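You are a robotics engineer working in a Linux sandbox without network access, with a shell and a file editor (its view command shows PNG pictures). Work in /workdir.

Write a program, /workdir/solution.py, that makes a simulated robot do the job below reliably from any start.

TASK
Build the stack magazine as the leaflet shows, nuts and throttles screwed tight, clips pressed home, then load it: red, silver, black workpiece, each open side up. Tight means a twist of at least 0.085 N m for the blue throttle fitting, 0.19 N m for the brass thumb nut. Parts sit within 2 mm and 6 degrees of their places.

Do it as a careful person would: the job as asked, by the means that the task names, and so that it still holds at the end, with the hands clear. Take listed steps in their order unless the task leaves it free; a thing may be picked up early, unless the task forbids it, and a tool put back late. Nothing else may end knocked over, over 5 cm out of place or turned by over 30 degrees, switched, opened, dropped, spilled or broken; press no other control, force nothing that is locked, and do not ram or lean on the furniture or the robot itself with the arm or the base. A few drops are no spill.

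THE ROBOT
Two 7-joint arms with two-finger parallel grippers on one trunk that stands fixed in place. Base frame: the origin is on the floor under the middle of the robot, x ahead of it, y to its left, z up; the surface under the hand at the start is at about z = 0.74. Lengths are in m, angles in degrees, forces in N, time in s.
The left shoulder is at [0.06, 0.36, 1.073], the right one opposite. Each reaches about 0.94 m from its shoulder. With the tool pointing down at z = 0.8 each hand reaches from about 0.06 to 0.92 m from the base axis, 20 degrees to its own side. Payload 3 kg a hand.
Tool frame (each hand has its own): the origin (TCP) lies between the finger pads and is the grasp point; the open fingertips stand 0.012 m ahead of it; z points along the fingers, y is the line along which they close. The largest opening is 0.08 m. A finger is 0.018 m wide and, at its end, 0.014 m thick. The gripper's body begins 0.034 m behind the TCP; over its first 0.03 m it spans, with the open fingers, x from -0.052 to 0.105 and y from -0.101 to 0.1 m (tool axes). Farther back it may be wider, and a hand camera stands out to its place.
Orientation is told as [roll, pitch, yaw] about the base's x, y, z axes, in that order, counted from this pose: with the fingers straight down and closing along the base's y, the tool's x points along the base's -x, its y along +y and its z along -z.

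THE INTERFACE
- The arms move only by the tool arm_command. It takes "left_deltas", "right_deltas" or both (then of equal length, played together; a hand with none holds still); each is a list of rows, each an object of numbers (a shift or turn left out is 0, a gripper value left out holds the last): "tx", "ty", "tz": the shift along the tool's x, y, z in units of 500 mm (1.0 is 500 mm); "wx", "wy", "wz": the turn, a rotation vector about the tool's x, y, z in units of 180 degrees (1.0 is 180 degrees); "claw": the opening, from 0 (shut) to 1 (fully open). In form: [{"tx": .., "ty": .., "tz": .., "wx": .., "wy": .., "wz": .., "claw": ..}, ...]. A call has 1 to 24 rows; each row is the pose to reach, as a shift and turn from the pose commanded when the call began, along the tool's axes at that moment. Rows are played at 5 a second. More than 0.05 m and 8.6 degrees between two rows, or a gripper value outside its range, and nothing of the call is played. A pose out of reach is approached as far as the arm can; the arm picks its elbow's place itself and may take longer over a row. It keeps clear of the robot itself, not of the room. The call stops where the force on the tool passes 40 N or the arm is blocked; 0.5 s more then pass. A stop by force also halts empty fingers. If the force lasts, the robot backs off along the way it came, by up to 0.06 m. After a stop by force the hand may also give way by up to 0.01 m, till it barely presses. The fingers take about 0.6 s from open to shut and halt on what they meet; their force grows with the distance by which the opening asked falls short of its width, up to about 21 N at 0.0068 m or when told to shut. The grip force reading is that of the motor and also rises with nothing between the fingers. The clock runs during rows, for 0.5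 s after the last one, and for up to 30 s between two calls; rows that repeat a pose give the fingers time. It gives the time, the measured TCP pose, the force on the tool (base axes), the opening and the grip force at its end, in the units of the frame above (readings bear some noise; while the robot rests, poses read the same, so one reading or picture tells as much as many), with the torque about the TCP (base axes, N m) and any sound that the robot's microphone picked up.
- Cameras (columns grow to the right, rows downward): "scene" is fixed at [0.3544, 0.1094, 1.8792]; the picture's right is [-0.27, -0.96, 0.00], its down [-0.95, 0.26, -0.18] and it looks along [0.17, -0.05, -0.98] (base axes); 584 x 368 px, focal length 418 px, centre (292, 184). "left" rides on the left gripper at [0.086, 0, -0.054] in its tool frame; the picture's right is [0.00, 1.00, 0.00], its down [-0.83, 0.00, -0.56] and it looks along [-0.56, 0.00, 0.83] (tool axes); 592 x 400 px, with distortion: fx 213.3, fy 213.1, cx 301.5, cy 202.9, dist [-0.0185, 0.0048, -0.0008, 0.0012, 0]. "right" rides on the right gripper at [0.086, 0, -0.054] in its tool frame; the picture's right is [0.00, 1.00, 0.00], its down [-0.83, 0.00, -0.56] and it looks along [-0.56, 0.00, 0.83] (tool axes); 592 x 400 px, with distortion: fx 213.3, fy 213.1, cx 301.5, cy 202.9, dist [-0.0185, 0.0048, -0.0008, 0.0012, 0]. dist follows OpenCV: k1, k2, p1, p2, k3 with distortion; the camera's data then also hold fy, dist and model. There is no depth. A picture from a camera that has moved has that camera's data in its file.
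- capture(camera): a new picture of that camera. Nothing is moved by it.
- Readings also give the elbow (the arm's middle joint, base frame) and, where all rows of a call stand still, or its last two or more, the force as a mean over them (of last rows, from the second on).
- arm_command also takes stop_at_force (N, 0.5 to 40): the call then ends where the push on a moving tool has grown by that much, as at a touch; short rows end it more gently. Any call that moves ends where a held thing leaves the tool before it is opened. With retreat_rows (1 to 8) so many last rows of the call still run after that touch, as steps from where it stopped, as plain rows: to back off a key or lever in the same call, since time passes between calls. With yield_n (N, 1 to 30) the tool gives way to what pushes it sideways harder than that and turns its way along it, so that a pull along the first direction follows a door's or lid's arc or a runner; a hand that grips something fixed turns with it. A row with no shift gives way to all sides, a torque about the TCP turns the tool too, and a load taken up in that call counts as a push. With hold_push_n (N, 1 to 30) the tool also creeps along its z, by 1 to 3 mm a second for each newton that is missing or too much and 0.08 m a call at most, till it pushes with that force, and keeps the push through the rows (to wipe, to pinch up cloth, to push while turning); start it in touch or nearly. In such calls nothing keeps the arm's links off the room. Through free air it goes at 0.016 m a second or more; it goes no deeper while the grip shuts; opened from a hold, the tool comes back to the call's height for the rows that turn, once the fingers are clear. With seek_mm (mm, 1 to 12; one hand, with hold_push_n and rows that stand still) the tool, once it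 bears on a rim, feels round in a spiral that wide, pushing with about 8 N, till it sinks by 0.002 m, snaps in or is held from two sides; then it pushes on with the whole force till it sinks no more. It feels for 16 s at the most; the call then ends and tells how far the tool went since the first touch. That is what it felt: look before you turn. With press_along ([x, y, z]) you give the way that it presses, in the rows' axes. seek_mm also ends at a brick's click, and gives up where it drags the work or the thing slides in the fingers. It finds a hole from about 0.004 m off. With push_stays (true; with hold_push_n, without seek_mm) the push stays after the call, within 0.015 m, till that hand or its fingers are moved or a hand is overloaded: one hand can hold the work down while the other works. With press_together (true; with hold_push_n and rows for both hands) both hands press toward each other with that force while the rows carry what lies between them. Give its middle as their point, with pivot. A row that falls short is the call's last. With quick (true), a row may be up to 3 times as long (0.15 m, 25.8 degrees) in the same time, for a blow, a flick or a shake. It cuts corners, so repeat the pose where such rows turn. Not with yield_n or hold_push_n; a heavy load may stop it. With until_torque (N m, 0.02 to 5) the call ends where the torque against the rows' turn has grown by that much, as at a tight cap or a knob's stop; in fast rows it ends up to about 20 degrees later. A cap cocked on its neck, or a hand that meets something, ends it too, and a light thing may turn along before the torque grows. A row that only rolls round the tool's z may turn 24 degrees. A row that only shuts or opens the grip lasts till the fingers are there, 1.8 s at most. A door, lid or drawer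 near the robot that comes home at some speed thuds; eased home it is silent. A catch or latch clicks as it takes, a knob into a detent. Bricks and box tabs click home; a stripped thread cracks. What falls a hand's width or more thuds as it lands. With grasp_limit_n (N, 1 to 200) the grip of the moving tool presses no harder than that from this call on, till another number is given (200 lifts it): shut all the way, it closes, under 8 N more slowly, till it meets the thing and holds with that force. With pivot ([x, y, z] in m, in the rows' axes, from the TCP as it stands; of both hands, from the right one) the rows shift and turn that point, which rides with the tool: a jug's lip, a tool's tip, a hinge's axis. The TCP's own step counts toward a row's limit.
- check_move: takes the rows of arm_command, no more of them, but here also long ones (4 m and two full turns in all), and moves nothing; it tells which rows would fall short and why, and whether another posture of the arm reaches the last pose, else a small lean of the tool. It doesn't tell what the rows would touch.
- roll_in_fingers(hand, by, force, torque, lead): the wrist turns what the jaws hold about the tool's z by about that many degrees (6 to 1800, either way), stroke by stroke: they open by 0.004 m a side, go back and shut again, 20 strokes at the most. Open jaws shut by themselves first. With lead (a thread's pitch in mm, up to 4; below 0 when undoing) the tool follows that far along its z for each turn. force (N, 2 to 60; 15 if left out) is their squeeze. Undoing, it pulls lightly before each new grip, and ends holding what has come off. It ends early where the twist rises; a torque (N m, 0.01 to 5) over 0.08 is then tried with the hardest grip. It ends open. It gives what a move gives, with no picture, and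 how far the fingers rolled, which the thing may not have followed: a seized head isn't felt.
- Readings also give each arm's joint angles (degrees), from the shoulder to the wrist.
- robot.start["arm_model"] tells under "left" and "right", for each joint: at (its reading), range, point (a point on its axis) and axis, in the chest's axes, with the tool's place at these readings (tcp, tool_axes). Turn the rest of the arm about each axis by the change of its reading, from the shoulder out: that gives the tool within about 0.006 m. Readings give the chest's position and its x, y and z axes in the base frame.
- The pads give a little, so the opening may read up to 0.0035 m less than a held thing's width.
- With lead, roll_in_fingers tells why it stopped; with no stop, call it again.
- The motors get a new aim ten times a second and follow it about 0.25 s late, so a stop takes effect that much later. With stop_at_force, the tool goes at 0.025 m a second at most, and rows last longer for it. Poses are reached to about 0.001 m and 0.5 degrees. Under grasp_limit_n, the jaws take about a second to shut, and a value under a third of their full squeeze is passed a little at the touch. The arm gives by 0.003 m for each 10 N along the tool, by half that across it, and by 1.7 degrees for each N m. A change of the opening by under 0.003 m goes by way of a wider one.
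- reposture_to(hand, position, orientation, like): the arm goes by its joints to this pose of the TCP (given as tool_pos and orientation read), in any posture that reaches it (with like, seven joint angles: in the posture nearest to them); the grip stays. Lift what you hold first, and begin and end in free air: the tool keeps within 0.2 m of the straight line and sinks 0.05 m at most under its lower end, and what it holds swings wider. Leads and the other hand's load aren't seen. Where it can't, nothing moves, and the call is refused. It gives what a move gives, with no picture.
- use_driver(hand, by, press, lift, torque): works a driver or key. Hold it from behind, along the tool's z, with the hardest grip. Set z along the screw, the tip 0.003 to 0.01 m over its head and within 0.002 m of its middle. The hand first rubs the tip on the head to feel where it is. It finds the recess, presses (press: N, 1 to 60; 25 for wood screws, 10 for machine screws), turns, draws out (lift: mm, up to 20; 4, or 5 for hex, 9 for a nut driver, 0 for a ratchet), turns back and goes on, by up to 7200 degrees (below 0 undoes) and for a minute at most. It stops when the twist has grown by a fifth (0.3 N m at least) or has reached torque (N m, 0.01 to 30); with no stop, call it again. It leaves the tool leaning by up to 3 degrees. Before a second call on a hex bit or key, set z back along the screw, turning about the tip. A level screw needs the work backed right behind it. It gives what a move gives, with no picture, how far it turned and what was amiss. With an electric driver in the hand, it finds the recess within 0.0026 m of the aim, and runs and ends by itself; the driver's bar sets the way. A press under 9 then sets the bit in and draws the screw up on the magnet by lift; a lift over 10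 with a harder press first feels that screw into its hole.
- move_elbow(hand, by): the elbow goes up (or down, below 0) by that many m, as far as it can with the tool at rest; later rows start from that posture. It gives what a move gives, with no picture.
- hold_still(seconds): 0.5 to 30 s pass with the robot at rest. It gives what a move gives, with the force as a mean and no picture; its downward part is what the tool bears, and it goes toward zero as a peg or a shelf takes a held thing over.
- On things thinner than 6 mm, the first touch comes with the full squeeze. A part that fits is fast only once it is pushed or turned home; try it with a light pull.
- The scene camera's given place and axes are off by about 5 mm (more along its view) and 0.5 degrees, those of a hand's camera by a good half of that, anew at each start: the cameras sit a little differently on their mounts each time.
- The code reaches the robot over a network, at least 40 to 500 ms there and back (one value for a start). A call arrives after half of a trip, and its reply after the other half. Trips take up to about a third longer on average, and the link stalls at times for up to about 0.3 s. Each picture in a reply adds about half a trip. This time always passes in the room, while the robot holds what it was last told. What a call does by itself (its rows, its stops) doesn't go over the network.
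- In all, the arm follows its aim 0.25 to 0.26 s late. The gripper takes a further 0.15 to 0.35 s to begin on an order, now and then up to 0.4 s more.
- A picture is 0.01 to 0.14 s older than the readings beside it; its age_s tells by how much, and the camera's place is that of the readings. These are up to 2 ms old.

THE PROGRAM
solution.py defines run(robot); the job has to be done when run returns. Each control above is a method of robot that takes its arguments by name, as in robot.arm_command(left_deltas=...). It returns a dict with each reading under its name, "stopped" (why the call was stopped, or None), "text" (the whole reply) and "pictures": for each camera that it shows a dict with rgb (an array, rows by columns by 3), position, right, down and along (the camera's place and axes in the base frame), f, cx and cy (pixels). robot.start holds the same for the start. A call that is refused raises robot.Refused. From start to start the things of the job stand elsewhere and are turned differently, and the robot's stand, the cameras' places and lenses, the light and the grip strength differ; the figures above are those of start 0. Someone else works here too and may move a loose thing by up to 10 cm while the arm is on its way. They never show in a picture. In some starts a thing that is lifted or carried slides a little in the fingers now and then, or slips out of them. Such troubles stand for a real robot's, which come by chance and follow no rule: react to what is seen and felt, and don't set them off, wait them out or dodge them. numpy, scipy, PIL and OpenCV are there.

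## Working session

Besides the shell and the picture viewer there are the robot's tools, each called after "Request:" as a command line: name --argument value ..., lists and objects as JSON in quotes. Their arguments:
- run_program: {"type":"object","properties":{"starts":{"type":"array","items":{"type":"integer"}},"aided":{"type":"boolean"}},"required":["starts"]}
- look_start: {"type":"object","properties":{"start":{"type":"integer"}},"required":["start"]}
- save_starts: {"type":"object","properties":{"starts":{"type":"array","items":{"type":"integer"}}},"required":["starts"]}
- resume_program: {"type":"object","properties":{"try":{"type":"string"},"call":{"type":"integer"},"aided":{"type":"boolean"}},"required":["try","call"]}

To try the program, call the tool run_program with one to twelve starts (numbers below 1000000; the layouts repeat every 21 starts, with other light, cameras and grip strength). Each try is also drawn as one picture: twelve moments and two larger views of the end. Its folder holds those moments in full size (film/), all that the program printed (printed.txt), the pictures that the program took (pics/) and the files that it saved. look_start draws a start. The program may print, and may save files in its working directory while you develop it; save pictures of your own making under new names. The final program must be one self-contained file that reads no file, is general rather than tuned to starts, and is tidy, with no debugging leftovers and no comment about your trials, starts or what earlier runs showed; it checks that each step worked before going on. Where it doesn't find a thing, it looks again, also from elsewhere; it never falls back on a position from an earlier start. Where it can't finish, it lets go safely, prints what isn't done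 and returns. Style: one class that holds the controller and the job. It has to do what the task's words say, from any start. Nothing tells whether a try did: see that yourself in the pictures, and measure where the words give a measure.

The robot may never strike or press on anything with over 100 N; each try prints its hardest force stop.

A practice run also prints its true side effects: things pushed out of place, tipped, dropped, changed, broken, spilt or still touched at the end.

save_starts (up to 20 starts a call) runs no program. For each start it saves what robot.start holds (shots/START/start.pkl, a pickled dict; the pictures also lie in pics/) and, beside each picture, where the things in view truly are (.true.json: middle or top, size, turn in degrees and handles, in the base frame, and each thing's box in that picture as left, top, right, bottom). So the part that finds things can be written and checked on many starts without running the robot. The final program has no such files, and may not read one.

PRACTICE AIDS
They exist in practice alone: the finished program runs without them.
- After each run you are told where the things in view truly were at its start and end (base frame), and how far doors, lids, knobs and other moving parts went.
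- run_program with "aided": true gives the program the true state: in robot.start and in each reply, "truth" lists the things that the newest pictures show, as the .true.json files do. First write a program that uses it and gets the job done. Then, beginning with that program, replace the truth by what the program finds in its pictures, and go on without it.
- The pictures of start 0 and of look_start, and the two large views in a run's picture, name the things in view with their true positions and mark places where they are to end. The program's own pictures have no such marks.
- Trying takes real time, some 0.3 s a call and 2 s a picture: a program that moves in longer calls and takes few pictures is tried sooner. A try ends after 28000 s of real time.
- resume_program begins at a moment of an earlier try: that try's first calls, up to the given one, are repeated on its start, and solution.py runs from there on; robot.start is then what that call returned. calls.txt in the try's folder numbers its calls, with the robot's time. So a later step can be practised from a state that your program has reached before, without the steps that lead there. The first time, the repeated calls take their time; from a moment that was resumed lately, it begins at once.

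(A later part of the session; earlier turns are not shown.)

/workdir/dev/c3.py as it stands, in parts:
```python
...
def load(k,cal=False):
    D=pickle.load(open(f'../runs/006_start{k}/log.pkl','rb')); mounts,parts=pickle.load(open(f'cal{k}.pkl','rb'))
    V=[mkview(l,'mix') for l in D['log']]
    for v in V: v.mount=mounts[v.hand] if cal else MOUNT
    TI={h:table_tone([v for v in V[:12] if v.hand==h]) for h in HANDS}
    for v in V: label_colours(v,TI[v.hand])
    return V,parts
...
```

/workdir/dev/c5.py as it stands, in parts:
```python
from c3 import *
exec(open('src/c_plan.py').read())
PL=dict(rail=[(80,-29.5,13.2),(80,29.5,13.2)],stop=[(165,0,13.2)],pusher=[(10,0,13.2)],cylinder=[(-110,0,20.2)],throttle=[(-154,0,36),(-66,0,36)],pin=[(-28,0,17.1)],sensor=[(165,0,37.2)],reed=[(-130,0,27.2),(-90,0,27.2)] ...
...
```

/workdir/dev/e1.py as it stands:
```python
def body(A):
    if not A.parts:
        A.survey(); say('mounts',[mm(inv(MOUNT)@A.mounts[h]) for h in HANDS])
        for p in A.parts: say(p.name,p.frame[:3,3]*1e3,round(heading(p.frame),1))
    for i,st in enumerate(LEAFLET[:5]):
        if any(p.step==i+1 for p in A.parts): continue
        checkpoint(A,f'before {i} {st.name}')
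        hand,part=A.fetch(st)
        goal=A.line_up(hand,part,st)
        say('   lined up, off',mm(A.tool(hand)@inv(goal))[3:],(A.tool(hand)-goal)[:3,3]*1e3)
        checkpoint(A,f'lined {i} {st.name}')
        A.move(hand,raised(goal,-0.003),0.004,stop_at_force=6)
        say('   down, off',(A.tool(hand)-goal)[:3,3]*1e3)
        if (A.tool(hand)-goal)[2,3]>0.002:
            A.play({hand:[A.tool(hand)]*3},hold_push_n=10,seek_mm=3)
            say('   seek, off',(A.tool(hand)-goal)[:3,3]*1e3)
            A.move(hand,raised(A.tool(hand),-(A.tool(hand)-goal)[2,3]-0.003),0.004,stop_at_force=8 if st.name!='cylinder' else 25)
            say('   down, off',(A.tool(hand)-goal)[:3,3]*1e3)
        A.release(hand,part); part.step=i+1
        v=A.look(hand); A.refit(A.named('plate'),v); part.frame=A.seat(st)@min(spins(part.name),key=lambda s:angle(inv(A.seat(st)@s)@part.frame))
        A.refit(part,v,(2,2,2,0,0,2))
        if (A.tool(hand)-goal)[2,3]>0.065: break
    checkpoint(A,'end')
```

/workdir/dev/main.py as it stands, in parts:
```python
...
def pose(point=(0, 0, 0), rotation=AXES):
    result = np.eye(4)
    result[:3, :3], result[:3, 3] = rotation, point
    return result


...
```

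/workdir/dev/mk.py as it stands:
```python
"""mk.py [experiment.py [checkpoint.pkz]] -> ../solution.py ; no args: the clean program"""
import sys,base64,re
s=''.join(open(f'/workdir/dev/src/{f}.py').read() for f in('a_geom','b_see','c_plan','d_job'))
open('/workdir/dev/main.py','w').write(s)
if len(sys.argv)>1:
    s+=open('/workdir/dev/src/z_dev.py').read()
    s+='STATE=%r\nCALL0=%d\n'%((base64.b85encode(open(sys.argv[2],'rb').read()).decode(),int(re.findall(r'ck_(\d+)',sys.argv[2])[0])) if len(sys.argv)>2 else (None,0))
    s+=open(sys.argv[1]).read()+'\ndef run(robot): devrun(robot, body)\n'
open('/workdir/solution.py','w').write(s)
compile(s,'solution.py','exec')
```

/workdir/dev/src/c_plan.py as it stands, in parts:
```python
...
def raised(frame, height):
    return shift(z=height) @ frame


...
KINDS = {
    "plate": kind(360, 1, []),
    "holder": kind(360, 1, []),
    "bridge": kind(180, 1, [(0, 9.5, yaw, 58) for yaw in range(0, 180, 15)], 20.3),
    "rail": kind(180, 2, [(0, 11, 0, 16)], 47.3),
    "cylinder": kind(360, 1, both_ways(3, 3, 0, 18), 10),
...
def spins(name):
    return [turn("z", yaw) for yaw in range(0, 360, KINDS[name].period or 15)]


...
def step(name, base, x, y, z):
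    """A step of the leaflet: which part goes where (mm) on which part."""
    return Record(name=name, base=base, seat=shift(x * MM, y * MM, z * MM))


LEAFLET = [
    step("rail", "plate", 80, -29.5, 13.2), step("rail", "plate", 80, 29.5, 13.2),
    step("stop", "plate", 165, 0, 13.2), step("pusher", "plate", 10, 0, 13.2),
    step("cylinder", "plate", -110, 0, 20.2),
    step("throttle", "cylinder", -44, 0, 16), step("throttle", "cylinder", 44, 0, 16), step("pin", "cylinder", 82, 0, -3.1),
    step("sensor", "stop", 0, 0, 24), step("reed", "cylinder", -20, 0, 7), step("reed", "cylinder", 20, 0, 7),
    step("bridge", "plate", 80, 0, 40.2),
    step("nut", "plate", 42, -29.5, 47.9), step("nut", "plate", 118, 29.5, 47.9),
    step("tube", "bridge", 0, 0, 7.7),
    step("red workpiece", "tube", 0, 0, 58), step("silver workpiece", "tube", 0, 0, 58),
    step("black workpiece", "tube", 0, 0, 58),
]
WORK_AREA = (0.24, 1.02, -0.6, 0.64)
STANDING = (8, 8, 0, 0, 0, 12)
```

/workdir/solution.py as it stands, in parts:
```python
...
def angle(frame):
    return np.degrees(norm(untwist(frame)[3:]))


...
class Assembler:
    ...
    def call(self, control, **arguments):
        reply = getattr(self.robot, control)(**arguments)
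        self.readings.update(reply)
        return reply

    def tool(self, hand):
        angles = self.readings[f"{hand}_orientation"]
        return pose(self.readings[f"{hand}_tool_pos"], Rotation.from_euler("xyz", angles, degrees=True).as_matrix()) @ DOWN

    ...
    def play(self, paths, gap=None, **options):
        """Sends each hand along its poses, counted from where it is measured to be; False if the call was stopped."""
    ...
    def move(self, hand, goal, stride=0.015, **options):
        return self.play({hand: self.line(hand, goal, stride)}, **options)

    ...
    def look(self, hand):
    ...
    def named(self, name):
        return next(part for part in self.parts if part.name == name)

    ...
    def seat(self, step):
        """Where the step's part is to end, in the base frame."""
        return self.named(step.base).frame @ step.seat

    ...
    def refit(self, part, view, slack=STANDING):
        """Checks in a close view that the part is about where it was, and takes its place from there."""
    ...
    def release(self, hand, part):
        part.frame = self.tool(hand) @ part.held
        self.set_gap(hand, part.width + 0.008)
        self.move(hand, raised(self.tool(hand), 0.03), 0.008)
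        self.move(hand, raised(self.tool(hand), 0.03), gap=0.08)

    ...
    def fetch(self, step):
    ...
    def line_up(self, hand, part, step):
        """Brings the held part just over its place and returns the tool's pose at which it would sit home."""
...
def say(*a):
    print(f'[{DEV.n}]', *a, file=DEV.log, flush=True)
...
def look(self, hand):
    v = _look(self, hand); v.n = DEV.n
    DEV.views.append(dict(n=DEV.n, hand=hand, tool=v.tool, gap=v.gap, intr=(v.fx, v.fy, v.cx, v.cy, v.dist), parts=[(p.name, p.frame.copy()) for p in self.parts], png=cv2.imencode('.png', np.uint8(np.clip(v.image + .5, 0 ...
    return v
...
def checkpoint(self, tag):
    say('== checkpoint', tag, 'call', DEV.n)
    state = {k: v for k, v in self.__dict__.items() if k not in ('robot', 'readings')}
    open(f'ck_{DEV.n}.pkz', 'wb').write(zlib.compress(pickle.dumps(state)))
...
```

```bash
cd /workdir && ls runs/007_start10 | head -40 | tr '\n' ' '; sed -n '38,200p' runs/007_start10/log.txt | sed 's/arm_ //; s/stop_at_force/saf/' | cut -c1-330 | head -112
```

```text
calls.txt ck_101.pkz ck_127.pkz ck_132.pkz ck_32.pkz ck_43.pkz ck_50.pkz ck_61.pkz ck_66.pkz ck_77.pkz ck_84.pkz ck_96.pkz dev.pkl film film.png log.txt pics printed.txt solution.py [34]    fit rail  sup 0.85 agr 0.98 moved [-0.32 -0.06 -0.    0.    0.   -0.02] at [589.96 340.63 740.  ] 80.5
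[35] 92s l 3 {'saf': 10, 'gap': 28.0} at [587.9 340.2 787.1] [  0.2   0.1 -99.6] F [-1.2, -0.5, -1.0] M [-0.04, -0.02, 0.03] gap 28.6 0.2
[36] 93s l 4 {'saf': 6} at [591.4 340.5 770.8] [ -0.1  -0.4 -99.5] F [0.3, -0.5, -0.2] M [0.0, 0.01, 0.01] gap 28.6 0.1
[37] 94s l 3 {'saf': 6} at [589.7 340.7 763.4] [ -0.3   0.3 -99.5] F [-0.4, -0.4, 0.3] M [-0.04, 0.0, 0.04] gap 28.6 0.2
[38] 96s l 1 {'gap': 0.0} at [589.7 340.7 763.6] [ -0.3   0.3 -99.5] F [0.1, -0.1, 1.2] M [0.08, -0.01, -0.02] gap 15.8 43.3
[39] 97s l 3  at [590.1 341.9 791.8] [ -0.3   0.2 -99.4] F [0.6, -0.5, -1.5] M [0.01, 0.01, 0.01] gap 15.7 43.2
[40] 100s l 12  at [612.2 117.1 846.7] [ -0.3   0.1 -87.1] F [0.1, -0.5, -2.3] M [0.01, -0.02, 0.04] gap 15.7 42.6
[41]    fit rail held sup 0.78 agr 0.97 moved [-0.12  0.06 -0.08  0.33 -0.3   0.07] at [611.88 116.83 823.03] -87.2
[41]    fit plate  sup 0.70 agr 0.97 moved [-0.53 -0.23 -0.   -0.    0.    0.04] at [588.   36.9 740. ] 93.1
[42] 102s l 4  at [612.5 119.3 831.1] [  0.3   0.9 -86.7] F [0.0, 0.2, -1.5] M [-0.01, 0.02, -0.02] gap 15.7 43.5
[43] 104s l 3  at [613.1 117.9 827.1] [ -0.1   0.4 -86.7] F [-0.1, 0.2, -1.7] M [-0.01, -0.03, -0.01] gap 15.7 43.3
[43]    lined up, off [-0.2   0.12  0.13] [-0.08 -0.62 50.39]
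[43] == checkpoint lined 0 rail call 43
[44] 105s l 14 {'saf': 6} at [613.9 117.9 823.3] [ -0.1   0.4 -86.8] F [-0.3, 0.1, -1.5] M [-0.02, 0.0, 0.0] gap 15.7 43.2 stopped in row 3 (left hand): the force on the tool changed by as much as was asked; the commanded pose now lies on the row's line, as far along as the tool got
[44]    down, off [ 0.72 -0.62 46.59]
[45] 110s l 3 {'hold_push_n': 10, 'seek_mm': 3} at [613.5 118.2 777.6] [ -0.4   0.6 -87.4] F [-1.0, -0.2, 0.8] M [-0.13, 0.01, -0.03] gap 15.7 43.2 the left tool went since the first touch: [-0.0005, 0.0004, -0.0456] stopped in row 3 (left hand): it sank and bears again, or is held from two sides; the commanded pose is now the m
[45]    seek, off [ 0.32 -0.32  0.89]
[46] 110s l 1 {'saf': 8} at [613.4 118.2 777.6] [ -0.2   0.6 -87.4] F [-0.6, -0.4, 5.8] M [-0.26, -0.04, 0.08] gap 15.8 42.7
[46]    down, off [ 0.22 -0.32  0.89]
[47] 112s l 1 {'gap': 24.0} at [613.4 118.2 777.6] [ -0.1   0.6 -87.4] F [-0.5, 0.5, 0.3] M [0.01, 0.0, 0.0] gap 23.8 0.1
[48] 114s l 4  at [614.9 118.5 803.4] [ -0.1   0.6 -87.4] F [0.4, 0.1, -0.3] M [0.0, 0.0, -0.01] gap 23.8 0.0
[49] 116s l 3 {'gap': 80.0} at [615.1 119.  833.8] [ -0.5   0.9 -87.4] F [-0.4, -0.1, 0.2] M [0.03, 0.03, 0.01] gap 79.8 0.0
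[50]    fit plate  sup 0.70 agr 0.96 moved [ 0.38  0.24 -0.   -0.    0.   -0.08] at [587.74  37.27 740.  ] 93.0
[50]    fit rail  sup 0.83 agr 1.00 moved [ 0.67  0.22  0.39 -0.   -0.   -0.34] at [613.24 118.05 753.59] -87.3
[50] == checkpoint before 1 rail call 50
[51] 120s l 15 {'gap': 80.0} at [757.1 372.1 823.2] [   0.3   -0.3 -114.6] F [0.2, 0.3, 0.7] M [0.01, 0.02, 0.02] gap 79.8 0.1
[52]    fit rail  sup 0.86 agr 0.98 moved [-0.33  0.11 -0.   -0.    0.   -0.01] at [759.22 371.42 740.  ] 65.3
[53] 123s l 3 {'saf': 10, 'gap': 28.0} at [760.4 370.4 786.3] [  -0.2    0.3 -114.6] F [-0.1, 0.1, -0.9] M [0.01, 0.01, -0.02] gap 28.2 0.1
[54] 124s l 4 {'saf': 6} at [758.  371.7 770.5] [   0.2   -0.3 -115.1] F [-0.2, -0.2, -0.1] M [-0.01, 0.0, 0.0] gap 28.2 0.2
[55] 126s l 3 {'saf': 6} at [759.6 371.  763. ] [  -0.2    0.3 -114.5] F [-0.1, -0.4, 0.3] M [0.0, -0.01, -0.03] gap 28.2 0.0
[56] 127s l 1 {'gap': 0.0} at [759.5 371.  762.9] [  -0.2    0.3 -114.6] F [-1.1, -0.4, 1.0] M [0.07, -0.06, 0.0] gap 15.7 43.4
[57] 128s l 4  at [759.3 371.9 791.5] [  -0.2    0.3 -114.5] F [0.4, -1.0, -1.9] M [0.0, 0.0, 0.0] gap 15.7 42.4
[58] 133s l 18  at [555.6 115.4 845.1] [ -0.2   0.3 -87.1] F [0.5, -0.4, -1.2] M [-0.03, 0.02, 0.02] gap 15.7 42.8
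[59]    fit rail held sup 0.78 agr 0.97 moved [-0.21  0.18 -0.02 -0.03 -0.25 -0.11] at [555.65 115.49 822.16] -87.1
[59]    fit plate  sup 0.64 agr 0.96 moved [-0.07  0.13 -0.    0.    0.   -0.  ] at [587.61  37.19 740.  ] 93.0
[60] 135s l 4  at [552.8 114.8 832.5] [ -0.2   0.3 -86.6] F [0.5, 0.2, -1.0] M [0.03, -0.04, -0.01] gap 15.7 42.7
[61] 136s l 4  at [555.  115.  827.7] [ -0.2   0.2 -87.1] F [0.2, -0.2, -2.0] M [-0.02, 0.01, 0.01] gap 15.7 43.8
[61]    lined up, off [-0.34 -0.04 -0.11] [ 1.16 -0.46 51.62]
[61] == checkpoint lined 1 rail call 61
[62] 140s l 14 {'saf': 6} at [554.1 115.6 777. ] [ -0.1   0.5 -87.2] F [0.1, -0.5, 1.9] M [0.15, -0.03, -0.03] gap 15.8 43.2 stopped in row 14 (left hand): the force on the tool changed by as much as was asked; the commanded pose now lies on the row's line, as far along as the tool got
[62]    down, off [0.26 0.14 0.92]
[63] 142s l 1 {'gap': 24.0} at [554.1 115.6 777. ] [ -0.1   0.5 -87.2] F [-0.6, -0.3, -0.2] M [0.01, -0.01, 0.01] gap 23.4 0.0
[64] 143s l 4  at [554.4 115.5 806.4] [ -0.4   0.8 -87.3] F [-0.2, 0.0, -0.9] M [0.01, 0.0, 0.0] gap 23.4 0.0
[65] 144s l 2 {'gap': 80.0} at [552.2 114.7 837.3] [ -0.2   0.7 -87.3] F [1.1, 0.2, -0.5] M [0.01, -0.01, 0.02] gap 79.7 0.1
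[66]    fit plate  sup 0.65 agr 0.95 moved [-0.19 -0.05  0.   -0.    0.   -0.  ] at [587.67  37.   740.  ] 93.0
[66]    fit rail  sup 0.85 agr 0.99 moved [ 0.41  0.08  0.37  0.   -0.   -0.32] at [554.1  114.93 753.57] -87.3
[66] == checkpoint before 2 stop call 66
[67] 150s l 18 {'gap': 80.0} at [478.4 203.7 820.4] [0.  0.  3.2] F [-0.9, 0.4, -0.1] M [-0.02, 0.0, 0.0] gap 79.7 0.0
[68]    fit stop  sup 0.79 agr 0.84 moved [-0.02 -0.1  -0.   -0.    0.   -0.17] at [478.7  203.44 740.  ] 93.0
[69] 152s l 3 {'saf': 10, 'gap': 30.0} at [479.4 205.3 785. ] [0.1 0.2 3.1] F [-1.1, -0.3, -0.1] M [0.0, -0.04, 0.0] gap 30.2 0.2
[70] 154s l 4 {'saf': 6} at [479.7 202.2 765.5] [0.  0.1 3.1] F [0.7, -1.0, 0.0] M [0.02, 0.03, -0.01] gap 30.2 0.1
[71] 155s l 2 {'saf': 6} at [477.6 202.9 760.3] [0.1 0.1 3.1] F [1.0, 0.9, 0.5] M [0.01, 0.02, -0.02] gap 30.2 0.0
[72] 156s l 1 {'gap': 0.0} at [477.5 203.  760.2] [-0.3 -0.3  3.1] F [1.4, -0.2, 0.5] M [-0.04, 0.02, -0.01] gap 17.4 43.1
[73] 158s l 4  at [477.5 202.6 790.7] [0.  0.  3.1] F [0.2, -0.6, -0.3] M [-0.05, 0.01, 0.0] gap 17.4 42.8
[74] 160s l 9  at [577.8 201.6 802. ] [-0.2 -0.8  3. ] F [-0.6, -0.1, 0.1] M [0.01, 0.02, -0.01] gap 17.4 42.9
[75]    fit stop held sup 0.66 agr 0.94 moved [-0.98  0.14  0.04  0.42 -0.1  -0.23] at [579.93 201.69 781.6 ] -86.9
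[75]    fit plate  sup 0.46 agr 0.97 moved [ 0.13 -0.21  0.   -0.   -0.    0.05] at [587.88  37.14 740.  ] 93.1
[76] 162s l 4  at [577.  202.3 789.8] [-0.2 -0.1  3. ] F [0.3, 1.0, 0.5] M [0.02, -0.03, 0.02] gap 17.4 43.0
[77] 163s l 3  at [577.3 201.8 784.4] [ 0.4 -0.1  3. ] F [-0.2, 0.3, -0.7] M [0.01, -0.02, 0.0] gap 17.4 43.0
[77]    lined up, off [0.27 0.11 0.09] [ 0.44  0.05 10.96]
[77] == checkpoint lined 2 stop call 77
[78] 165s l 4 {'saf': 6} at [577.7 201.9 778.4] [ 0.4 -0.2  3. ] F [0.2, 0.2, 1.2] M [-0.01, 0.01, 0.01] gap 17.4 43.6 stopped in row 4 (left hand): the force on the tool changed by as much as was asked; the commanded pose now lies on the row's line, as far along as the tool got
[78]    down, off [0.84 0.15 4.96]
[79] 182s l 3 {'hold_push_n': 10, 'seek_mm': 3} at [575.4 201.1 777.7] [-0.7 -1.3  4.1] F [-12.1, -4.3, 9.3] M [0.02, -0.06, -0.06] gap 17.4 43.7 the left tool went since the first touch: [-0.0019, -0.0011, -0.0004]
[79]    seek, off [-1.46 -0.65  4.26]
[80] 183s l 2 {'saf': 8} at [575.3 201.3 777.7] [-0.7 -1.4  4.1] F [-0.6, 0.6, 0.1] M [0.02, 0.01, 0.01] gap 17.4 43.3 stopped in row 2 (left hand): the force on the tool changed by as much as was asked; the commanded pose now lies on the row's line, as far along as the tool got
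[80]    down, off [-1.56 -0.45  4.26]
[81] 184s l 1 {'gap': 26.0} at [575.3 201.3 777.7] [-0.7 -1.4  4.1] F [0.3, 0.2, 0.6] M [0.02, -0.02, 0.0] gap 25.4 0.2
[82] 186s l 4  at [575.1 201.1 807.3] [-0.7 -1.4  4.1] F [-0.7, -0.2, -0.1] M [0.04, 0.02, 0.01] gap 25.4 0.1
[83] 188s l 3 {'gap': 80.0} at [574.5 200.4 837.2] [-0.7 -1.5  4.1] F [-0.1, -0.9, -0.4] M [0.02, 0.04, 0.03] gap 79.8 0.0
[84]    fit plate  sup 0.40 agr 0.89 moved [-0.46 -0.47  0.    0.   -0.    0.11] at [588.37  36.71 740.  ] 93.2
[84]    fit stop  sup 0.81 agr 0.84 moved [-0.3  -1.85  0.07  0.   -0.    1.27] at [577.36 201.65 753.27] -85.5
[84] == checkpoint before 3 pusher call 84
[85] 191s l 11 {'gap': 80.0} at [477.8 423.8 819.2] [ 0.1  0.1 15.6] F [-0.8, 0.2, 0.0] M [0.02, -0.02, -0.01] gap 79.8 0.1
[86]    fit pusher  sup 0.77 agr 0.93 moved [-0.4  -0.03 -0.    0.   -0.   -0.09] at [460.02 417.6  740.  ] -164.4
[86]    fit pusher  sup 0.50 agr 0.94 moved [ 0.37  0.05 -0.   -0.    0.    0.52] at [460.36 417.75 740.  ] 16.1
[87] 194s l 3 {'saf': 10, 'gap': 53.0} at [476.5 421.5 784.9] [ 0.1  0.  15.5] F [-0.2, -1.6, 0.1] M [-0.02, 0.01, -0.03] gap 53.1 0.1
[88] 195s l 4 {'saf': 6} at [474.9 421.7 764.9] [ 0.1  0.  15.6] F [-0.5, -1.0, -0.3] M [0.0, 0.0, 0.02] gap 53.1 0.1
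[89] 197s l 3 {'saf': 6} at [478.1 422.8 759.9] [ 0.1  0.1 15.6] F [0.3, 0.0, -0.1] M [0.03, -0.01, -0.01] gap 53.1 0.2
[90] 198s l 1 {'gap': 0.0} at [478.2 422.8 759.9] [-0.4  0.1 15.7] F [0.3, 0.1, 0.1] M [0.0, 0.01, -0.03] gap 40.7 42.3
[91] 200s l 4  at [476.6 423.2 789.2] [-0.4  0.1 15.7] F [0.5, 0.5, -1.1] M [0.03, -0.01, -0.01] gap 40.7 43.2
[92] 206s l 24  at [589.7  27.3 819.6] [ -0.3   0.2 -86.3] F [-1.0, -0.6, -1.0] M [-0.04, 0.02, -0.02] gap 40.7 42.7
[93] 206s l 1  at [589.8  27.3 819.6] [ -0.3   0.2 -86.3] F [-0.3, -0.2, -1.3] M [-0.04, 0.0, -0.01] gap 40.7 43.2
[94]    fit pusher held sup 0.56 agr 0.97 moved [-0.46  0.26  0.04 -0.16 -0.55 -0.41] at [588.52  45.89 799.35] 94.0
[94]    fit plate  sup 0.58 agr 0.83 moved [-0.32  2.6   0.   -0.    0.    0.69] at [585.79  36.24 740.  ] 93.9
[95] 208s l 3  at [587.   27.4 809.2] [ -0.7   0.5 -86.8] F [0.0, -0.3, -1.0] M [-0.04, 0.0, -0.03] gap 40.7 42.4
[96] 210s l 4  at [586.   27.5 803.4] [ -0.4   0.8 -86.3] F [0.0, 0.3, -1.3] M [-0.03, -0.03, 0.03] gap 40.7 42.8
[96]    lined up, off [ 0.17 -0.15  0.14] [-0.27 -0.31 30.25]
[96] == checkpoint lined 3 pusher call 96
[97] 212s l 9 {'saf': 6} at [586.4  28.8 774.1] [ -0.4   0.4 -86.4] F [0.6, 0.1, 0.2] M [-0.05, 0.01, 0.01] gap 40.7 43.0 stopped in row 9 (left hand): the force on the tool changed by as much as was asked; the commanded pose now lies on the row's line, as far along as the tool got
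[97]    down, off [0.13 0.99 0.95]
[98] 214s l 1 {'gap': 49.0} at [586.4  28.7 774. ] [ -0.8   0.8 -86.4] F [0.1, -0.2, 0.4] M [-0.03, 0.02, 0.0] gap 48.7 0.2
[99] 215s l 4  at [587.4  27.1 803.9] [ -0.8   0.7 -86.4] F [0.1, 0.4, -0.3] M [0.01, -0.01, 0.02] gap 48.7 0.1
[100] 216s l 3 {'gap': 80.0} at [587.2  27.5 833.6] [ -0.8   0.7 -86.4] F [-0.1, 0.3, -0.2] M [-0.02, 0.05, 0.0] gap 79.5 0.1
[101]    fit plate  sup 0.66 agr 0.92 moved [-0.07 -0.89 -0.   -0.   -0.   -0.39] at [586.69  36.23 740.  ] 93.5
[101]    fit pusher  sup 0.76 agr 0.92 moved [ 0.95  0.72 -0.19  0.    0.    0.59] at [585.31  47.11 753.01] 94.1
[101] == checkpoint before 4 cylinder call 101
[102] 221s l 13 {'gap': 80.0} at [389.7 298.3 817.2] [  0.1  19.6 -74.8] F [-0.1, 0.1, -0.5] M [0.0, 0.01, 0.0] gap 79.5 0.1
[103]    fit cylinder  sup 0.63 agr 0.94 moved [ 0.23  0.5   0.    0.   -0.   -0.21] at [389.73 299.81 740.  ] -74.9
[104] 224s l 3 {'saf': 10, 'gap': 30.0} at [389.8 297.5 781.9] [  0.1  20.4 -74.7] F [0.5, 0.1, -0.9] M [-0.02, 0.01, 0.02] gap 29.8 0.1
[105] 225s l 4 {'saf': 6} at [391.2 296.4 765.6] [ -0.3  20.1 -74.8] F [-0.8, 0.3, 1.1] M [0.02, -0.03, -0.02] gap 29.8 0.1
[106] 226s l 3 {'saf': 6} at [391.3 296.7 757.7] [  0.1  19.7 -75.2] F [0.7, 0.7, 0.4] M [0.02, -0.03, -0.03] gap 29.8 0.0
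[107] 228s l 1 {'gap': 0.0} at [391.3 296.7 757.7] [  0.   19.7 -75.2] F [0.0, -0.4, -0.2] M [-0.02, 0.0, 0.03] gap 17.2 43.3
[108] 229s l 3  at [391.5 297.7 787.1] [  0.   19.7 -75.2] F [-1.0, -1.2, -1.5] M [-0.01, 0.0, -0.01] gap 17.2 43.3
[109] 234s l 22  at [435.9 200.  786.8] [  0.   19.6 179.8] F [-0.2, 0.5, -1.1] M [-0.02, 0.0, -0.01] gap 17.1 43.5
[110]    fit cylinder held sup 0.45 agr 0.94 moved [-0.04  0.25 -0.3   0.34 -0.19  0.83] at [439.   200.01 769.3 ] 179.4
[111] 236s l 4  at [436.4 198.5 763.8] [   0.3   20.  -179.6] F [0.0, -0.1, -1.7] M [0.02, -0.03, 0.0] gap 17.1 42.7
[112] 238s l 6 {'saf': 3} at [436.3 199.5 758.5] [   0.3   20.  -179.6] F [-0.3, 0.3, -1.4] M [0.02, 0.01, 0.01] gap 17.1 43.4 stopped in row 5 (left hand): the force on the tool changed by as much as was asked; the commanded pose now lies on the row's line, as far along as the tool got
[113] 239s l 1 {'gap': 26.0} at [436.1 199.4 758.6] [   0.6   20.2 -179.5] F [-0.1, -0.8, -0.2] M [-0.01, 0.0, -0.02] gap 26.2 0.1
[114] 240s l 4  at [437.1 201.6 788.1] [   0.6   20.2 -179.5] F [-0.7, 0.5, 0.2] M [-0.01, 0.0, 0.01] gap 26.2 0.0
[115] 242s l 3 {'gap': 80.0} at [437.5 200.9 819. ] [   0.6   20.2 -179.4] F [-0.2, 0.4, 0.3] M [0.03, 0.02, -0.02] gap 80.0 0.1
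[116] 248s l 24 {'gap': 80.0} at [437.2 197.8 814.5] [  0.5  -1.9 -16.5] F [0.2, -0.4, -0.3] M [0.02, 0.02, 0.0] gap 80.0 0.0
```

```bash
cd /workdir && cat > dev/lg.sh <<'EOF'
#!/bin/bash
# lg.sh run from to : compact log between call numbers
awk -v a=$2 -v b=$3 '{n=substr($1,2)+0} n>=a && n<=b' /workdir/runs/$1/log.txt | sed -E 's/arm_ //; s/stop_at_force/saf/; s/stopped in row ([0-9]+) \([a-z]+ hand\): the force on the tool changed.*/STOP@\1/; s/; the commanded pose.*//; s/ +/ /g; s/\[ /[/g; s/[{}\x27]//g; s/, /,/g; s/the [a-z]+ tool went since the first touch:/went/' | cut -c1-${4:-260}
EOF
chmod +x dev/lg.sh; dev/lg.sh 007_start10 121 132 | grep -v "gap: 80"; echo; grep -E "down,|seek,|lined up|checkpoint before|went" runs/007_start1/log.txt | cut -c1-200; python - <<'EOF'
import pickle
for r in ('007_start10','007_start1'):
  D=pickle.load(open(f'/workdir/runs/{r}/dev.pkl','rb'))
  for k,v in D['truth'].items():
    seen={}
    for n,c,y,t in v: seen.setdefault((tuple(round(x,2) for x in c),t),n)
    if len(seen)>1 and ('thr' in k or 'stop' in k or 'sens' in k): print(r,k,seen)
EOF
```

```text
[121] 255s l 4 saf: 6 at [435. 198.8 755. ] [0. 0.1 0.8] F [-0.3,-0.2,-0.1] M [-0.04,-0.02,-0.02] gap 29.9 0.0
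[122] 256s l 1 gap: 0.0 at [435.1 198.9 755.1] [0. 0. 0.7] F [-0.1,0.6,-0.6] M [0.0,-0.11,0.02] gap 17.0 43.1
[123] 258s l 4 at [437. 199.3 783.2] [0. 0.1 0.8] F [0.1,0.0,-0.5] M [0.01,-0.01,-0.01] gap 17.0 42.8
[124] 262s l 21 at [592.6 -69.8 806.4] [0.1 0.2 -86.7] F [0.2,0.2,-1.7] M [0.0,0.03,-0.01] gap 17.0 42.9
[125] fit cylinder held sup 0.54 agr 0.94 moved [-0.1 0.12 -0.12 -0.14 -0.18 -0.3 ] at [592.8 -73.82 791.34] 93.5
[125] fit plate sup 0.67 agr 0.99 moved [0.34 0.12 -0. -0. -0. 0.02] at [586.55 36.56 740. ] 93.5
[126] 264s l 4 at [592.2 -68.9 795.2] [0.2 0.1 -86.7] F [0.8,-0.9,-1.0] M [0.03,-0.01,0.03] gap 17.0 42.9
[127] 266s l 4 at [593.3 -69.8 787.5] [-0.6 0.1 -86.6] F [0.5,-0.1,-1.2] M [0.0,-0.03,0.0] gap 17.0 43.3
[127] lined up,off [-0.11 0.45 0.14] [0.42 -0.85 12.32]
[127] == checkpoint lined 4 cylinder call 127
[128] 268s l 4 saf: 6 at [592.7 -69.1 775.6] [0.2 0.1 -86.7] F [0.9,-0.3,-2.1] M [-0.1,-0.04,-0.05] gap 17.0 43.4 heard: snap STOP@4
[128] down,off [-0.18 -0.15 0.42]
[129] 269s l 1 gap: 26.0 at [591.4 -69.6 775.9] [-0.2 0.4 -86.7] F [-0.5,-0.1,0.4] M [0.0,0.0,0.0] gap 25.9 0.0
[130] 270s l 4 at [591.9 -68.4 804.7] [-0.2 0.4 -86.7] F [-0.5,-1.6,0.2] M [0.0,0.01,0.01] gap 25.9 0.1
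[132] fit plate sup 0.78 agr 0.90 moved [-0.08 0.25 -0. -0. -0. -0.02] at [586.31 36.47 740. ] 93.5
[132] fit cylinder sup 0.67 agr 0.95 moved [0.07 0.07 0.21 -0. 0. -0.01] at [592.9 -73.26 760.41] 93.5
[132] == checkpoint end call 132
[132] end 272.0 380

[32] == checkpoint before 0 rail call 32
[43]    lined up, off [0.21 0.15 0.13] [-0.09  0.02 49.79]
[44]    down, off [ 0.21 -0.58  0.69]
[48] == checkpoint before 1 rail call 48
[83]    lined up, off [0.21 0.4  0.12] [ 0.13 -0.82 50.6 ]
[84]    down, off [-0.17  0.48  1.2 ]
[88] == checkpoint before 2 stop call 88
[115]    lined up, off [ 0.13 -0.2  -0.03] [ 0.35  0.64 11.31]
[116]    down, off [-0.05  0.54  0.81]
[120] == checkpoint before 3 pusher call 120
[133]    lined up, off [-0.02 -0.18  0.24] [-0.91  0.19 30.13]
[134]    down, off [ 0.69 -0.51  1.03]
[138] == checkpoint before 4 cylinder call 138
[149]    lined up, off [ 0.    0.2  -0.12] [ 0.62  0.13 12.52]
[150]    down, off [-0.18 -0.37  0.22]
007_start10 red end stop {((0.48, 0.2, 0.76), 0): 1, ((0.48, 0.2, 0.79), 0): 73, ((0.58, 0.2, 0.8), 1): 74, ((0.58, 0.2, 0.78), 2): 76, ((0.58, 0.2, 0.77), 2): 78, ((0.58, 0.2, 0.77), 1): 79, ((0.58, 0.2, 0.77), 0): 81}
007_start10 blue throttle fitting {((0.47, 0.06, 0.76), 0): 1, ((0.69, 0.3, 0.76), 0): 1, ((0.71, 0.38, 0.75), 90): 51}
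007_start1 red end stop {((0.74, 0.32, 0.76), 0): 1, ((0.74, 0.32, 0.79), 0): 96, ((0.56, 0.1, 0.78), 0): 97, ((0.56, 0.1, 0.76), 0): 99, ((0.67, -0.12, 0.8), 0): 112, ((0.67, -0.12, 0.79), 0): 114, ((0.67, -0.12, 0.78), 1): 115, ((0.67, -0.12, 0.77), 0): 116}
007_start1 blue throttle fitting {((0.59, -0.08, 0.76), 0): 1, ((0.43, 0.0, 0.76), 0): 1}
```

View /workdir/runs/007_start10/film.png

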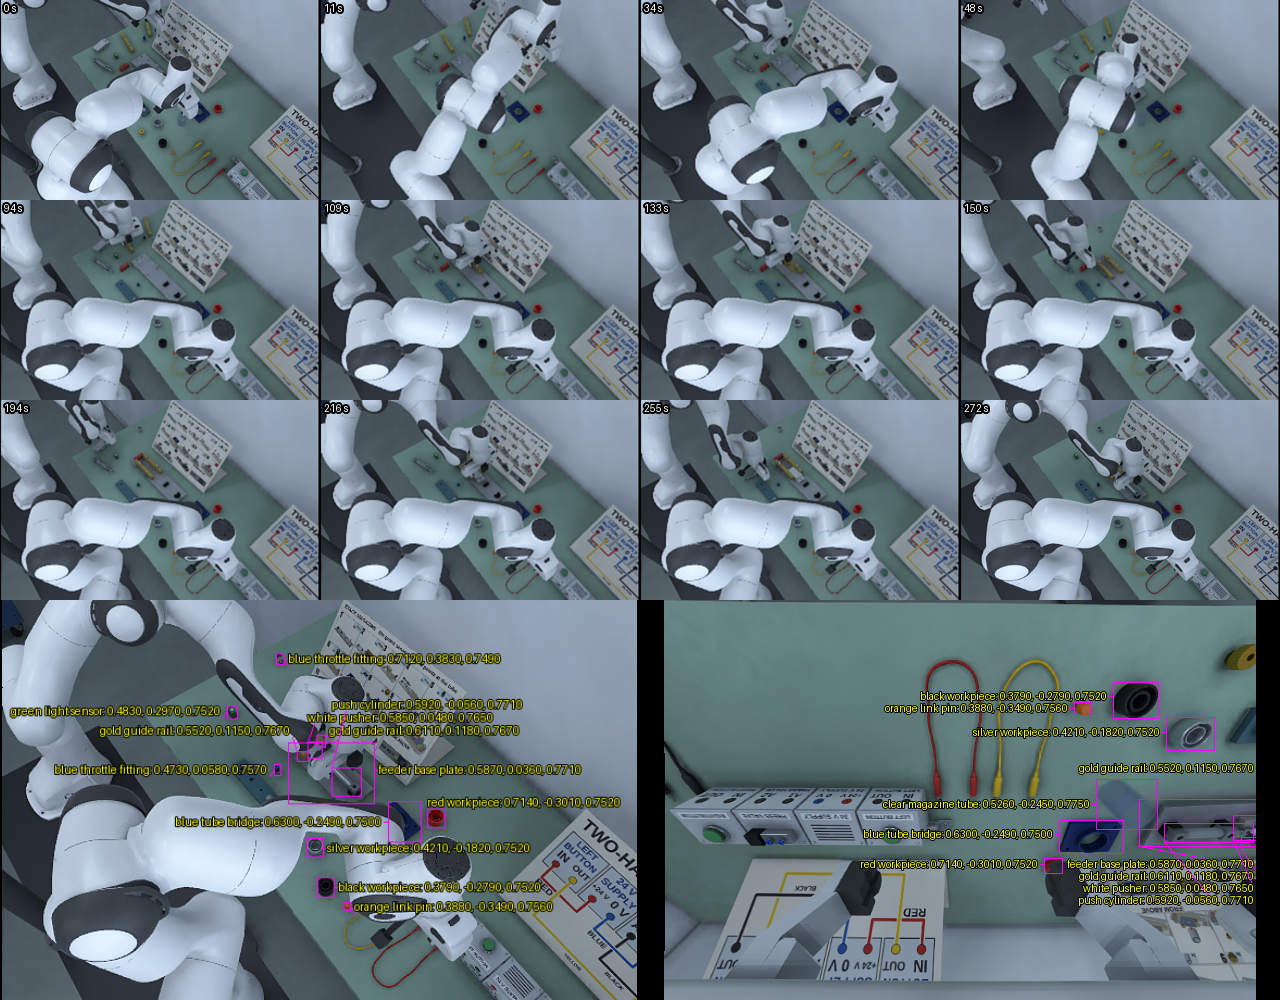

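```bash
cd /workdir/dev && python - <<'EOF'
s=open('src/c_plan.py').read()
a=s.index('LEAFLET = ['); b=s.index('WORK_AREA')
s=s[:a]+'''LEAFLET = [
    step("rail", "plate", 80, -29.5, 14), step("rail", "plate", 80, 29.5, 14),
    step("stop", "plate", 165, 0, 14), step("pusher", "plate", 10, 0, 14),
    step("cylinder", "plate", -110, 0, 20.4),
    step("throttle", "cylinder", -44, 0, 16), step("throttle", "cylinder", 44, 0, 16), step("pin", "cylinder", 82, 0, -3.1),
    step("sensor", "stop", 0, 0, 24), step("reed", "cylinder", -20, 0, 7), step("reed", "cylinder", 20, 0, 7),
    step("bridge", "plate", 80, 0, 41),
    step("nut", "plate", 42, -29.5, 49), step("nut", "plate", 118, 29.5, 49),
    step("tube", "bridge", 0, 0, 7.7),
    step("red workpiece", "tube", 0, 0, 58), step("silver workpiece", "tube", 0, 0, 58),
    step("black workpiece", "tube", 0, 0, 58),
]
'''+s[b:]
open('src/c_plan.py','w').write(s)
EOF
cat > e2.py <<'EOF'
def body(A):
    for i,st in enumerate(LEAFLET):
        if any(p.step==i+1 for p in A.parts): continue
        checkpoint(A,f'before {i} {st.name}')
        hand,part=A.fetch(st)
        goal=A.line_up(hand,part,st)
        off=lambda t: say('   '+t+', off',(A.tool(hand)-goal)[:3,3]*1e3)
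        off('lined up'); checkpoint(A,f'lined {i} {st.name}')
        screw=st.name in('nut','throttle'); wp='workp' in st.name
        A.move(hand,raised(goal,0 if wp else -0.006),0.004,stop_at_force=6); off('down')
        if (A.tool(hand)-goal)[2,3]>KINDS[st.name].entry-0.002:
            A.play({hand:[A.tool(hand)]*3},hold_push_n=10 if not wp else 4,seek_mm=2.5); off('seek')
        if st.name=='reed':
            A.move(hand,raised(goal,-0.008),0.004,stop_at_force=15); off('press')
        if screw:
            checkpoint(A,f'screw {i} {st.name}')
            for _ in range(3):
                r=A.call('roll_in_fingers',hand=hand,by=720,torque=0.11 if st.name=='throttle' else 0.24,lead=1.0); off('roll'); say(r['text'][-420:].replace('\n',' | '), {k:v for k,v in r.items() if not k.startswith(('left','right','text','chest'))})
                if r['stopped']: break
        A.release(hand,part); part.step=i+1
        v=A.look(hand); A.refit(A.named('plate'),v); part.frame=A.seat(st)@min(spins(part.name),key=lambda s:angle(inv(A.seat(st)@s)@part.frame))
        if not wp: A.refit(part,v,(2,2,3,0,0,2))
        else: part.frame=raised(part.frame,-.08)
    checkpoint(A,'end')
EOF
python mk.py e2.py ../runs/007_start1/ck_154.pkz
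```

```text
(no output)
```

Request:
resume_program --try "007_start1" --call 154 --aided true

```text
start 1: the program ran to its end; ended at 350 s after 50 calls; force stops 0; side effects: none; picture: runs/008_start1/film.png
truly, at the start (base frame, m): feeder base plate middle [0.67, 0.041, 0.771], turned -91.0 degrees; gold guide rail middle [0.883, 0.305, 0.753], turned -11.0 degrees; gold guide rail middle [0.439, 0.279, 0.753], turned -101.0 degrees; white pusher middle [0.649, 0.369, 0.751], turned 24.0 degrees; orange link pin middle [0.755, 0.137, 0.756], turned -103.0 degrees; red end stop middle [0.744, 0.319, 0.756], turned 130.0 degrees; blue tube bridge middle [0.72, -0.25, 0.75], turned -90.0 degrees; clear magazine tube middle [0.598, -0.197, 0.775], turned 1.0 degrees; red workpiece middle [0.721, -0.402, 0.752], turned 114.0 degrees; silver workpiece middle [0.443, -0.259, 0.752], turned 83.0 degrees; black workpiece middle [0.571, -0.133, 0.752], turned -178.0 degrees; push cylinder middle [0.561, 0.34, 0.751], turned -93.0 degrees; blue throttle fitting middle [0.588, -0.079, 0.757], turned -112.0 degrees; blue throttle fitting middle [0.43, 0.004, 0.757], turned -101.0 degrees; black reed switch middle [0.485, 0.0, 0.772], turned -88.0 degrees; black reed switch middle [0.487, -0.046, 0.772], turned -88.0 degrees
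truly, at the end (base frame, m): feeder base plate middle [0.67, 0.041, 0.771], turned -91.0 degrees; gold guide rail middle [0.699, -0.039, 0.767], turned -91.0 degrees; gold guide rail middle [0.64, -0.039, 0.767], turned -91.0 degrees; white pusher middle [0.67, 0.031, 0.765], turned -91.0 degrees; orange link pin middle [0.755, 0.137, 0.756], turned -103.0 degrees; red end stop middle [0.667, -0.124, 0.77], turned 89.0 degrees; blue tube bridge middle [0.72, -0.25, 0.75], turned -90.0 degrees; clear magazine tube middle [0.598, -0.197, 0.775], turned 1.0 degrees; red workpiece middle [0.721, -0.402, 0.752], turned 114.0 degrees; silver workpiece middle [0.443, -0.259, 0.752], turned 83.0 degrees; black workpiece middle [0.571, -0.133, 0.752], turned -178.0 degrees; push cylinder middle [0.671, 0.133, 0.771], turned -91.0 degrees; blue throttle fitting middle [0.588, -0.079, 0.757], turned -112.0 degrees; blue throttle fitting middle [0.43, 0.004, 0.757], turned -101.0 degrees; black reed switch middle [0.485, 0.0, 0.772], turned -88.0 degrees; black reed switch middle [0.487, -0.046, 0.772], turned -88.0 degrees
Traceback (most recent call last):
  File "solution.py", line 1057, in devrun
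    try: body(A)
         ~~~~^^^
  File "solution.py", line 1068, in body
    hand,part=A.fetch(st)
              ~~~~~~~^^^^
  File "solution.py", line 987, in fetch
    raise RuntimeError(f"could not pick up the {step.name}")
RuntimeError: could not pick up the throttle
```

```bash
cd /workdir && ls runs && dev/lg.sh 008_start1 0 172 300
```

```text
002_start0
003_start0
004_start0
005_start0
006_start1
006_start10
006_start11
006_start12
006_start2
006_start3
006_start4
006_start5
006_start6
006_start7
006_start8
006_start9
007_start1
007_start10
008_start1
[154] == checkpoint before 5 throttle call 154
[155] 299s l 10 gap: 80.0 at [603.8 -28.4 832.3] [0. 7.9 -90.2] F [0.5,0.3,0.1] M [0.01,0.01,-0.01] gap 79.9 0.0
[156] fit throttle sup 0.72 agr 0.37 moved [-0.1 -0.4 -0. -0. -0. 0. ] at [587.49 -78.99 740. ] -0.0
[157] 301s l 5 saf: 10,gap: 27.5 at [603.9 -28.3 832.3] [0. 8. -90.3] F [-0.9,-0.1,0.0] M [-0.01,0.02,0.03] gap 27.8 0.1
[158] 302s l 16 saf: 6 at [603.7 -28.4 831.5] [0. 7.9 -90.3] F [0.3,0.2,-0.1] M [-0.01,0.0,0.02] gap 27.8 0.1
[159] 302s l 24 saf: 6 at [603.6 -28.4 829.8] [0. 7.9 -89.8] F [0.3,-0.3,-0.5] M [0.06,0.02,0.04] gap 27.8 0.1
[160] 304s l 4 saf: 6 at [603.3 -28.4 827.5] [0. 7.9 -89.8] F [-0.7,-0.5,0.4] M [-0.02,-0.02,-0.02] gap 27.8 0.1
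[161] 305s l 1 gap: 0.0 at [603.4 -28.5 827.6] [0.1 7.9 -89.8] F [0.0,-0.3,0.2] M [0.01,-0.04,0.01] gap 0.0 30.7
[162] 306s l 1 gap: 27.5 at [603.3 -28.5 827.5] [0.1 7.9 -89.8] F [0.0,0.3,-0.1] M [-0.01,0.03,-0.01] gap 27.9 0.1
[163] 307s l 4 at [603. -28.6 827.2] [0.2 8. -89.7] F [-0.1,-0.2,0.6] M [-0.02,0.03,0.0] gap 27.9 0.1
[164] 309s l 6 gap: 80.0 at [602.7 -28.9 827. ] [0.1 7.8 -89.8] F [-0.1,0.1,0.5] M [0.03,0.01,-0.02] gap 80.4 0.1
[165] fit throttle sup 0.71 agr 0.38 moved [0.21 0.01 -0. -0. -0. -0. ] at [587.7 -78.99 740. ] -0.0
[166] 310s l 5 saf: 10,gap: 27.5 at [602.7 -28.9 827. ] [0.1 7.8 -89.8] F [-0.3,0.3,0.0] M [-0.01,-0.01,0.0] gap 27.1 0.1
[167] 311s l 15 saf: 6 at [602.6 -29. 826.1] [0.1 7.9 -89.8] F [0.3,1.4,-0.4] M [-0.01,-0.05,-0.02] gap 27.1 0.0
[168] 312s l 24 saf: 6 at [600.6 -31.1 821.8] [0.5 7.9 -89.7] F [0.3,0.6,0.1] M [-0.04,-0.01,0.04] gap 27.1 0.1
[169] 313s l 2 saf: 6 at [600.4 -31. 819.9] [0.5 7.9 -89.2] F [-0.1,0.4,1.2] M [0.02,0.0,0.03] gap 27.1 0.0
[170] 314s l 1 gap: 0.0 at [600.4 -31. 819.9] [0.4 7.9 -89.2] F [0.3,-0.1,-0.1] M [0.0,0.01,-0.01] gap 0.0 29.0
[171] 316s l 1 gap: 27.5 at [600.4 -31. 819.9] [0.4 7.9 -89.2] F [-0.9,0.7,0.4] M [0.03,0.0,0.01] gap 28.0 0.0
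[172] 316s l 4 at [600.4 -31. 819.9] [0.4 7.9 -89.2] F [0.0,-0.2,-0.6] M [0.02,0.03,0.01] gap 28.0 0.1
 File "solution.py",line 1057,in devrun
 try: body(A)
 ~~~~^^^
 File "solution.py",line 1068,in body
 hand,part=A.fetch(st)
 ~~~~~~~^^^^
 File "solution.py",line 987,in fetch
 raise RuntimeError(f"could not pick up the step.name")
RuntimeError: could not pick up the throttle
```

```bash
cd /workdir && sed -n 1,4p runs/008_start1/log.txt | cut -c1-700; grep -n "^15[5-8] " runs/008_start1/calls.txt | cut -c1-500; tail -3 runs/008_start1/calls.txt | cut -c1-300; python - <<'EOF'
import pickle,zlib
import numpy as np
S=pickle.loads(zlib.decompress(open('/workdir/runs/007_start1/ck_154.pkz','rb').read()))
for p in S['parts']: print(p.name,np.round(p.frame[:3,3],3))
EOF
tail -12 runs/007_start1/log.txt | cut -c1-200
```

```text
[154] == checkpoint before 5 throttle call 154
[155] 299s arm_ l 10 {'gap': 80.0} at [603.8 -28.4 832.3] [  0.    7.9 -90.2] F [0.5, 0.3, 0.1] M [0.01, 0.01, -0.01] gap 79.9 0.0
[156]    fit throttle  sup 0.72 agr 0.37 moved [-0.1 -0.4 -0.  -0.  -0.   0. ] at [587.49 -78.99 740.  ] -0.0
[157] 301s arm_ l 5 {'stop_at_force': 10, 'gap': 27.5} at [603.9 -28.3 832.3] [  0.    8.  -90.3] F [-0.9, -0.1, 0.0] M [-0.01, 0.02, 0.03] gap 27.8 0.1
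155:155 298.9 s arm_command
156:156 298.9 s capture
157:157 300.8 s arm_command
158:158 301.5 s arm_command
202 348.5 s arm_command
203 349.7 s arm_command
204 350.5 s arm_command
plate [0.67 0.04 0.74]
holder [ 0.485 -0.023  0.74 ]
bridge [ 0.72 -0.25  0.74]
rail [ 0.699 -0.039  0.754]
rail [ 0.64  -0.039  0.753]
cylinder [0.672 0.151 0.76 ]
pusher [0.67  0.031 0.754]
tube [ 0.598 -0.197  0.74 ]
red workpiece [ 0.721 -0.403  0.74 ]
stop [ 0.668 -0.123  0.753]
silver workpiece [ 0.442 -0.259  0.74 ]
black workpiece [ 0.57  -0.133  0.74 ]
nut [ 0.805 -0.329  0.74 ]
nut [ 0.574 -0.273  0.74 ]
throttle [ 0.588 -0.079  0.74 ]
throttle [ 0.566 -0.134  0.74 ]
sensor [0.495 0.322 0.74 ]
pin [0.755 0.137 0.74 ]
reed [0.484 0.    0.761]
reed [ 0.486 -0.046  0.761]
[149] 290s arm_ l 3  at [672.5 148.8 788.2] [ -0.3   0.1 -91. ] F [-0.2, 0.6, -0.5] M [0.03, 0.02, 0.01] gap 16.7 39.1
[149]    lined up, off [ 0.    0.2  -0.12] [ 0.62  0.13 12.52]
[149] == checkpoint lined 4 cylinder call 149
[150] 292s arm_ l 4 {'stop_at_force': 6} at [671.7 148.3 775.9] [ -0.2   0.  -90.9] F [0.6, -0.9, -2.0] M [-0.04, 0.0, 0.0] gap 16.7 38.6 heard: snap stopped in row 4 (left hand): the force on the too
[150]    down, off [-0.18 -0.37  0.22]
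[151] 293s arm_ l 1 {'gap': 26.0} at [671.7 148.3 775.9] [ -0.2   0.  -90.9] F [0.5, 0.4, -0.8] M [0.05, 0.03, 0.0] gap 26.1 0.1
[152] 294s arm_ l 4  at [672.  149.1 806.6] [ -0.2   0.  -90.9] F [0.0, -0.2, -0.9] M [-0.01, -0.01, -0.02] gap 26.1 0.1
[153] 296s arm_ l 3 {'gap': 80.0} at [672.2 148.1 836.3] [ -0.2  -0.1 -90.9] F [0.4, -1.2, -0.1] M [-0.02, 0.0, -0.01] gap 80.0 0.0
[154]    fit plate  sup 0.65 agr 0.94 moved [ 0.11 -0.47 -0.    0.   -0.   -0.11] at [670.1   40.38 740.  ] -90.9
[154]    fit cylinder  sup 0.76 agr 0.96 moved [-0.37 -0.02  0.26  0.    0.   -0.05] at [671.75 150.74 760.46] -90.9
[154] == checkpoint end call 154
[154] end 296.1 379
```

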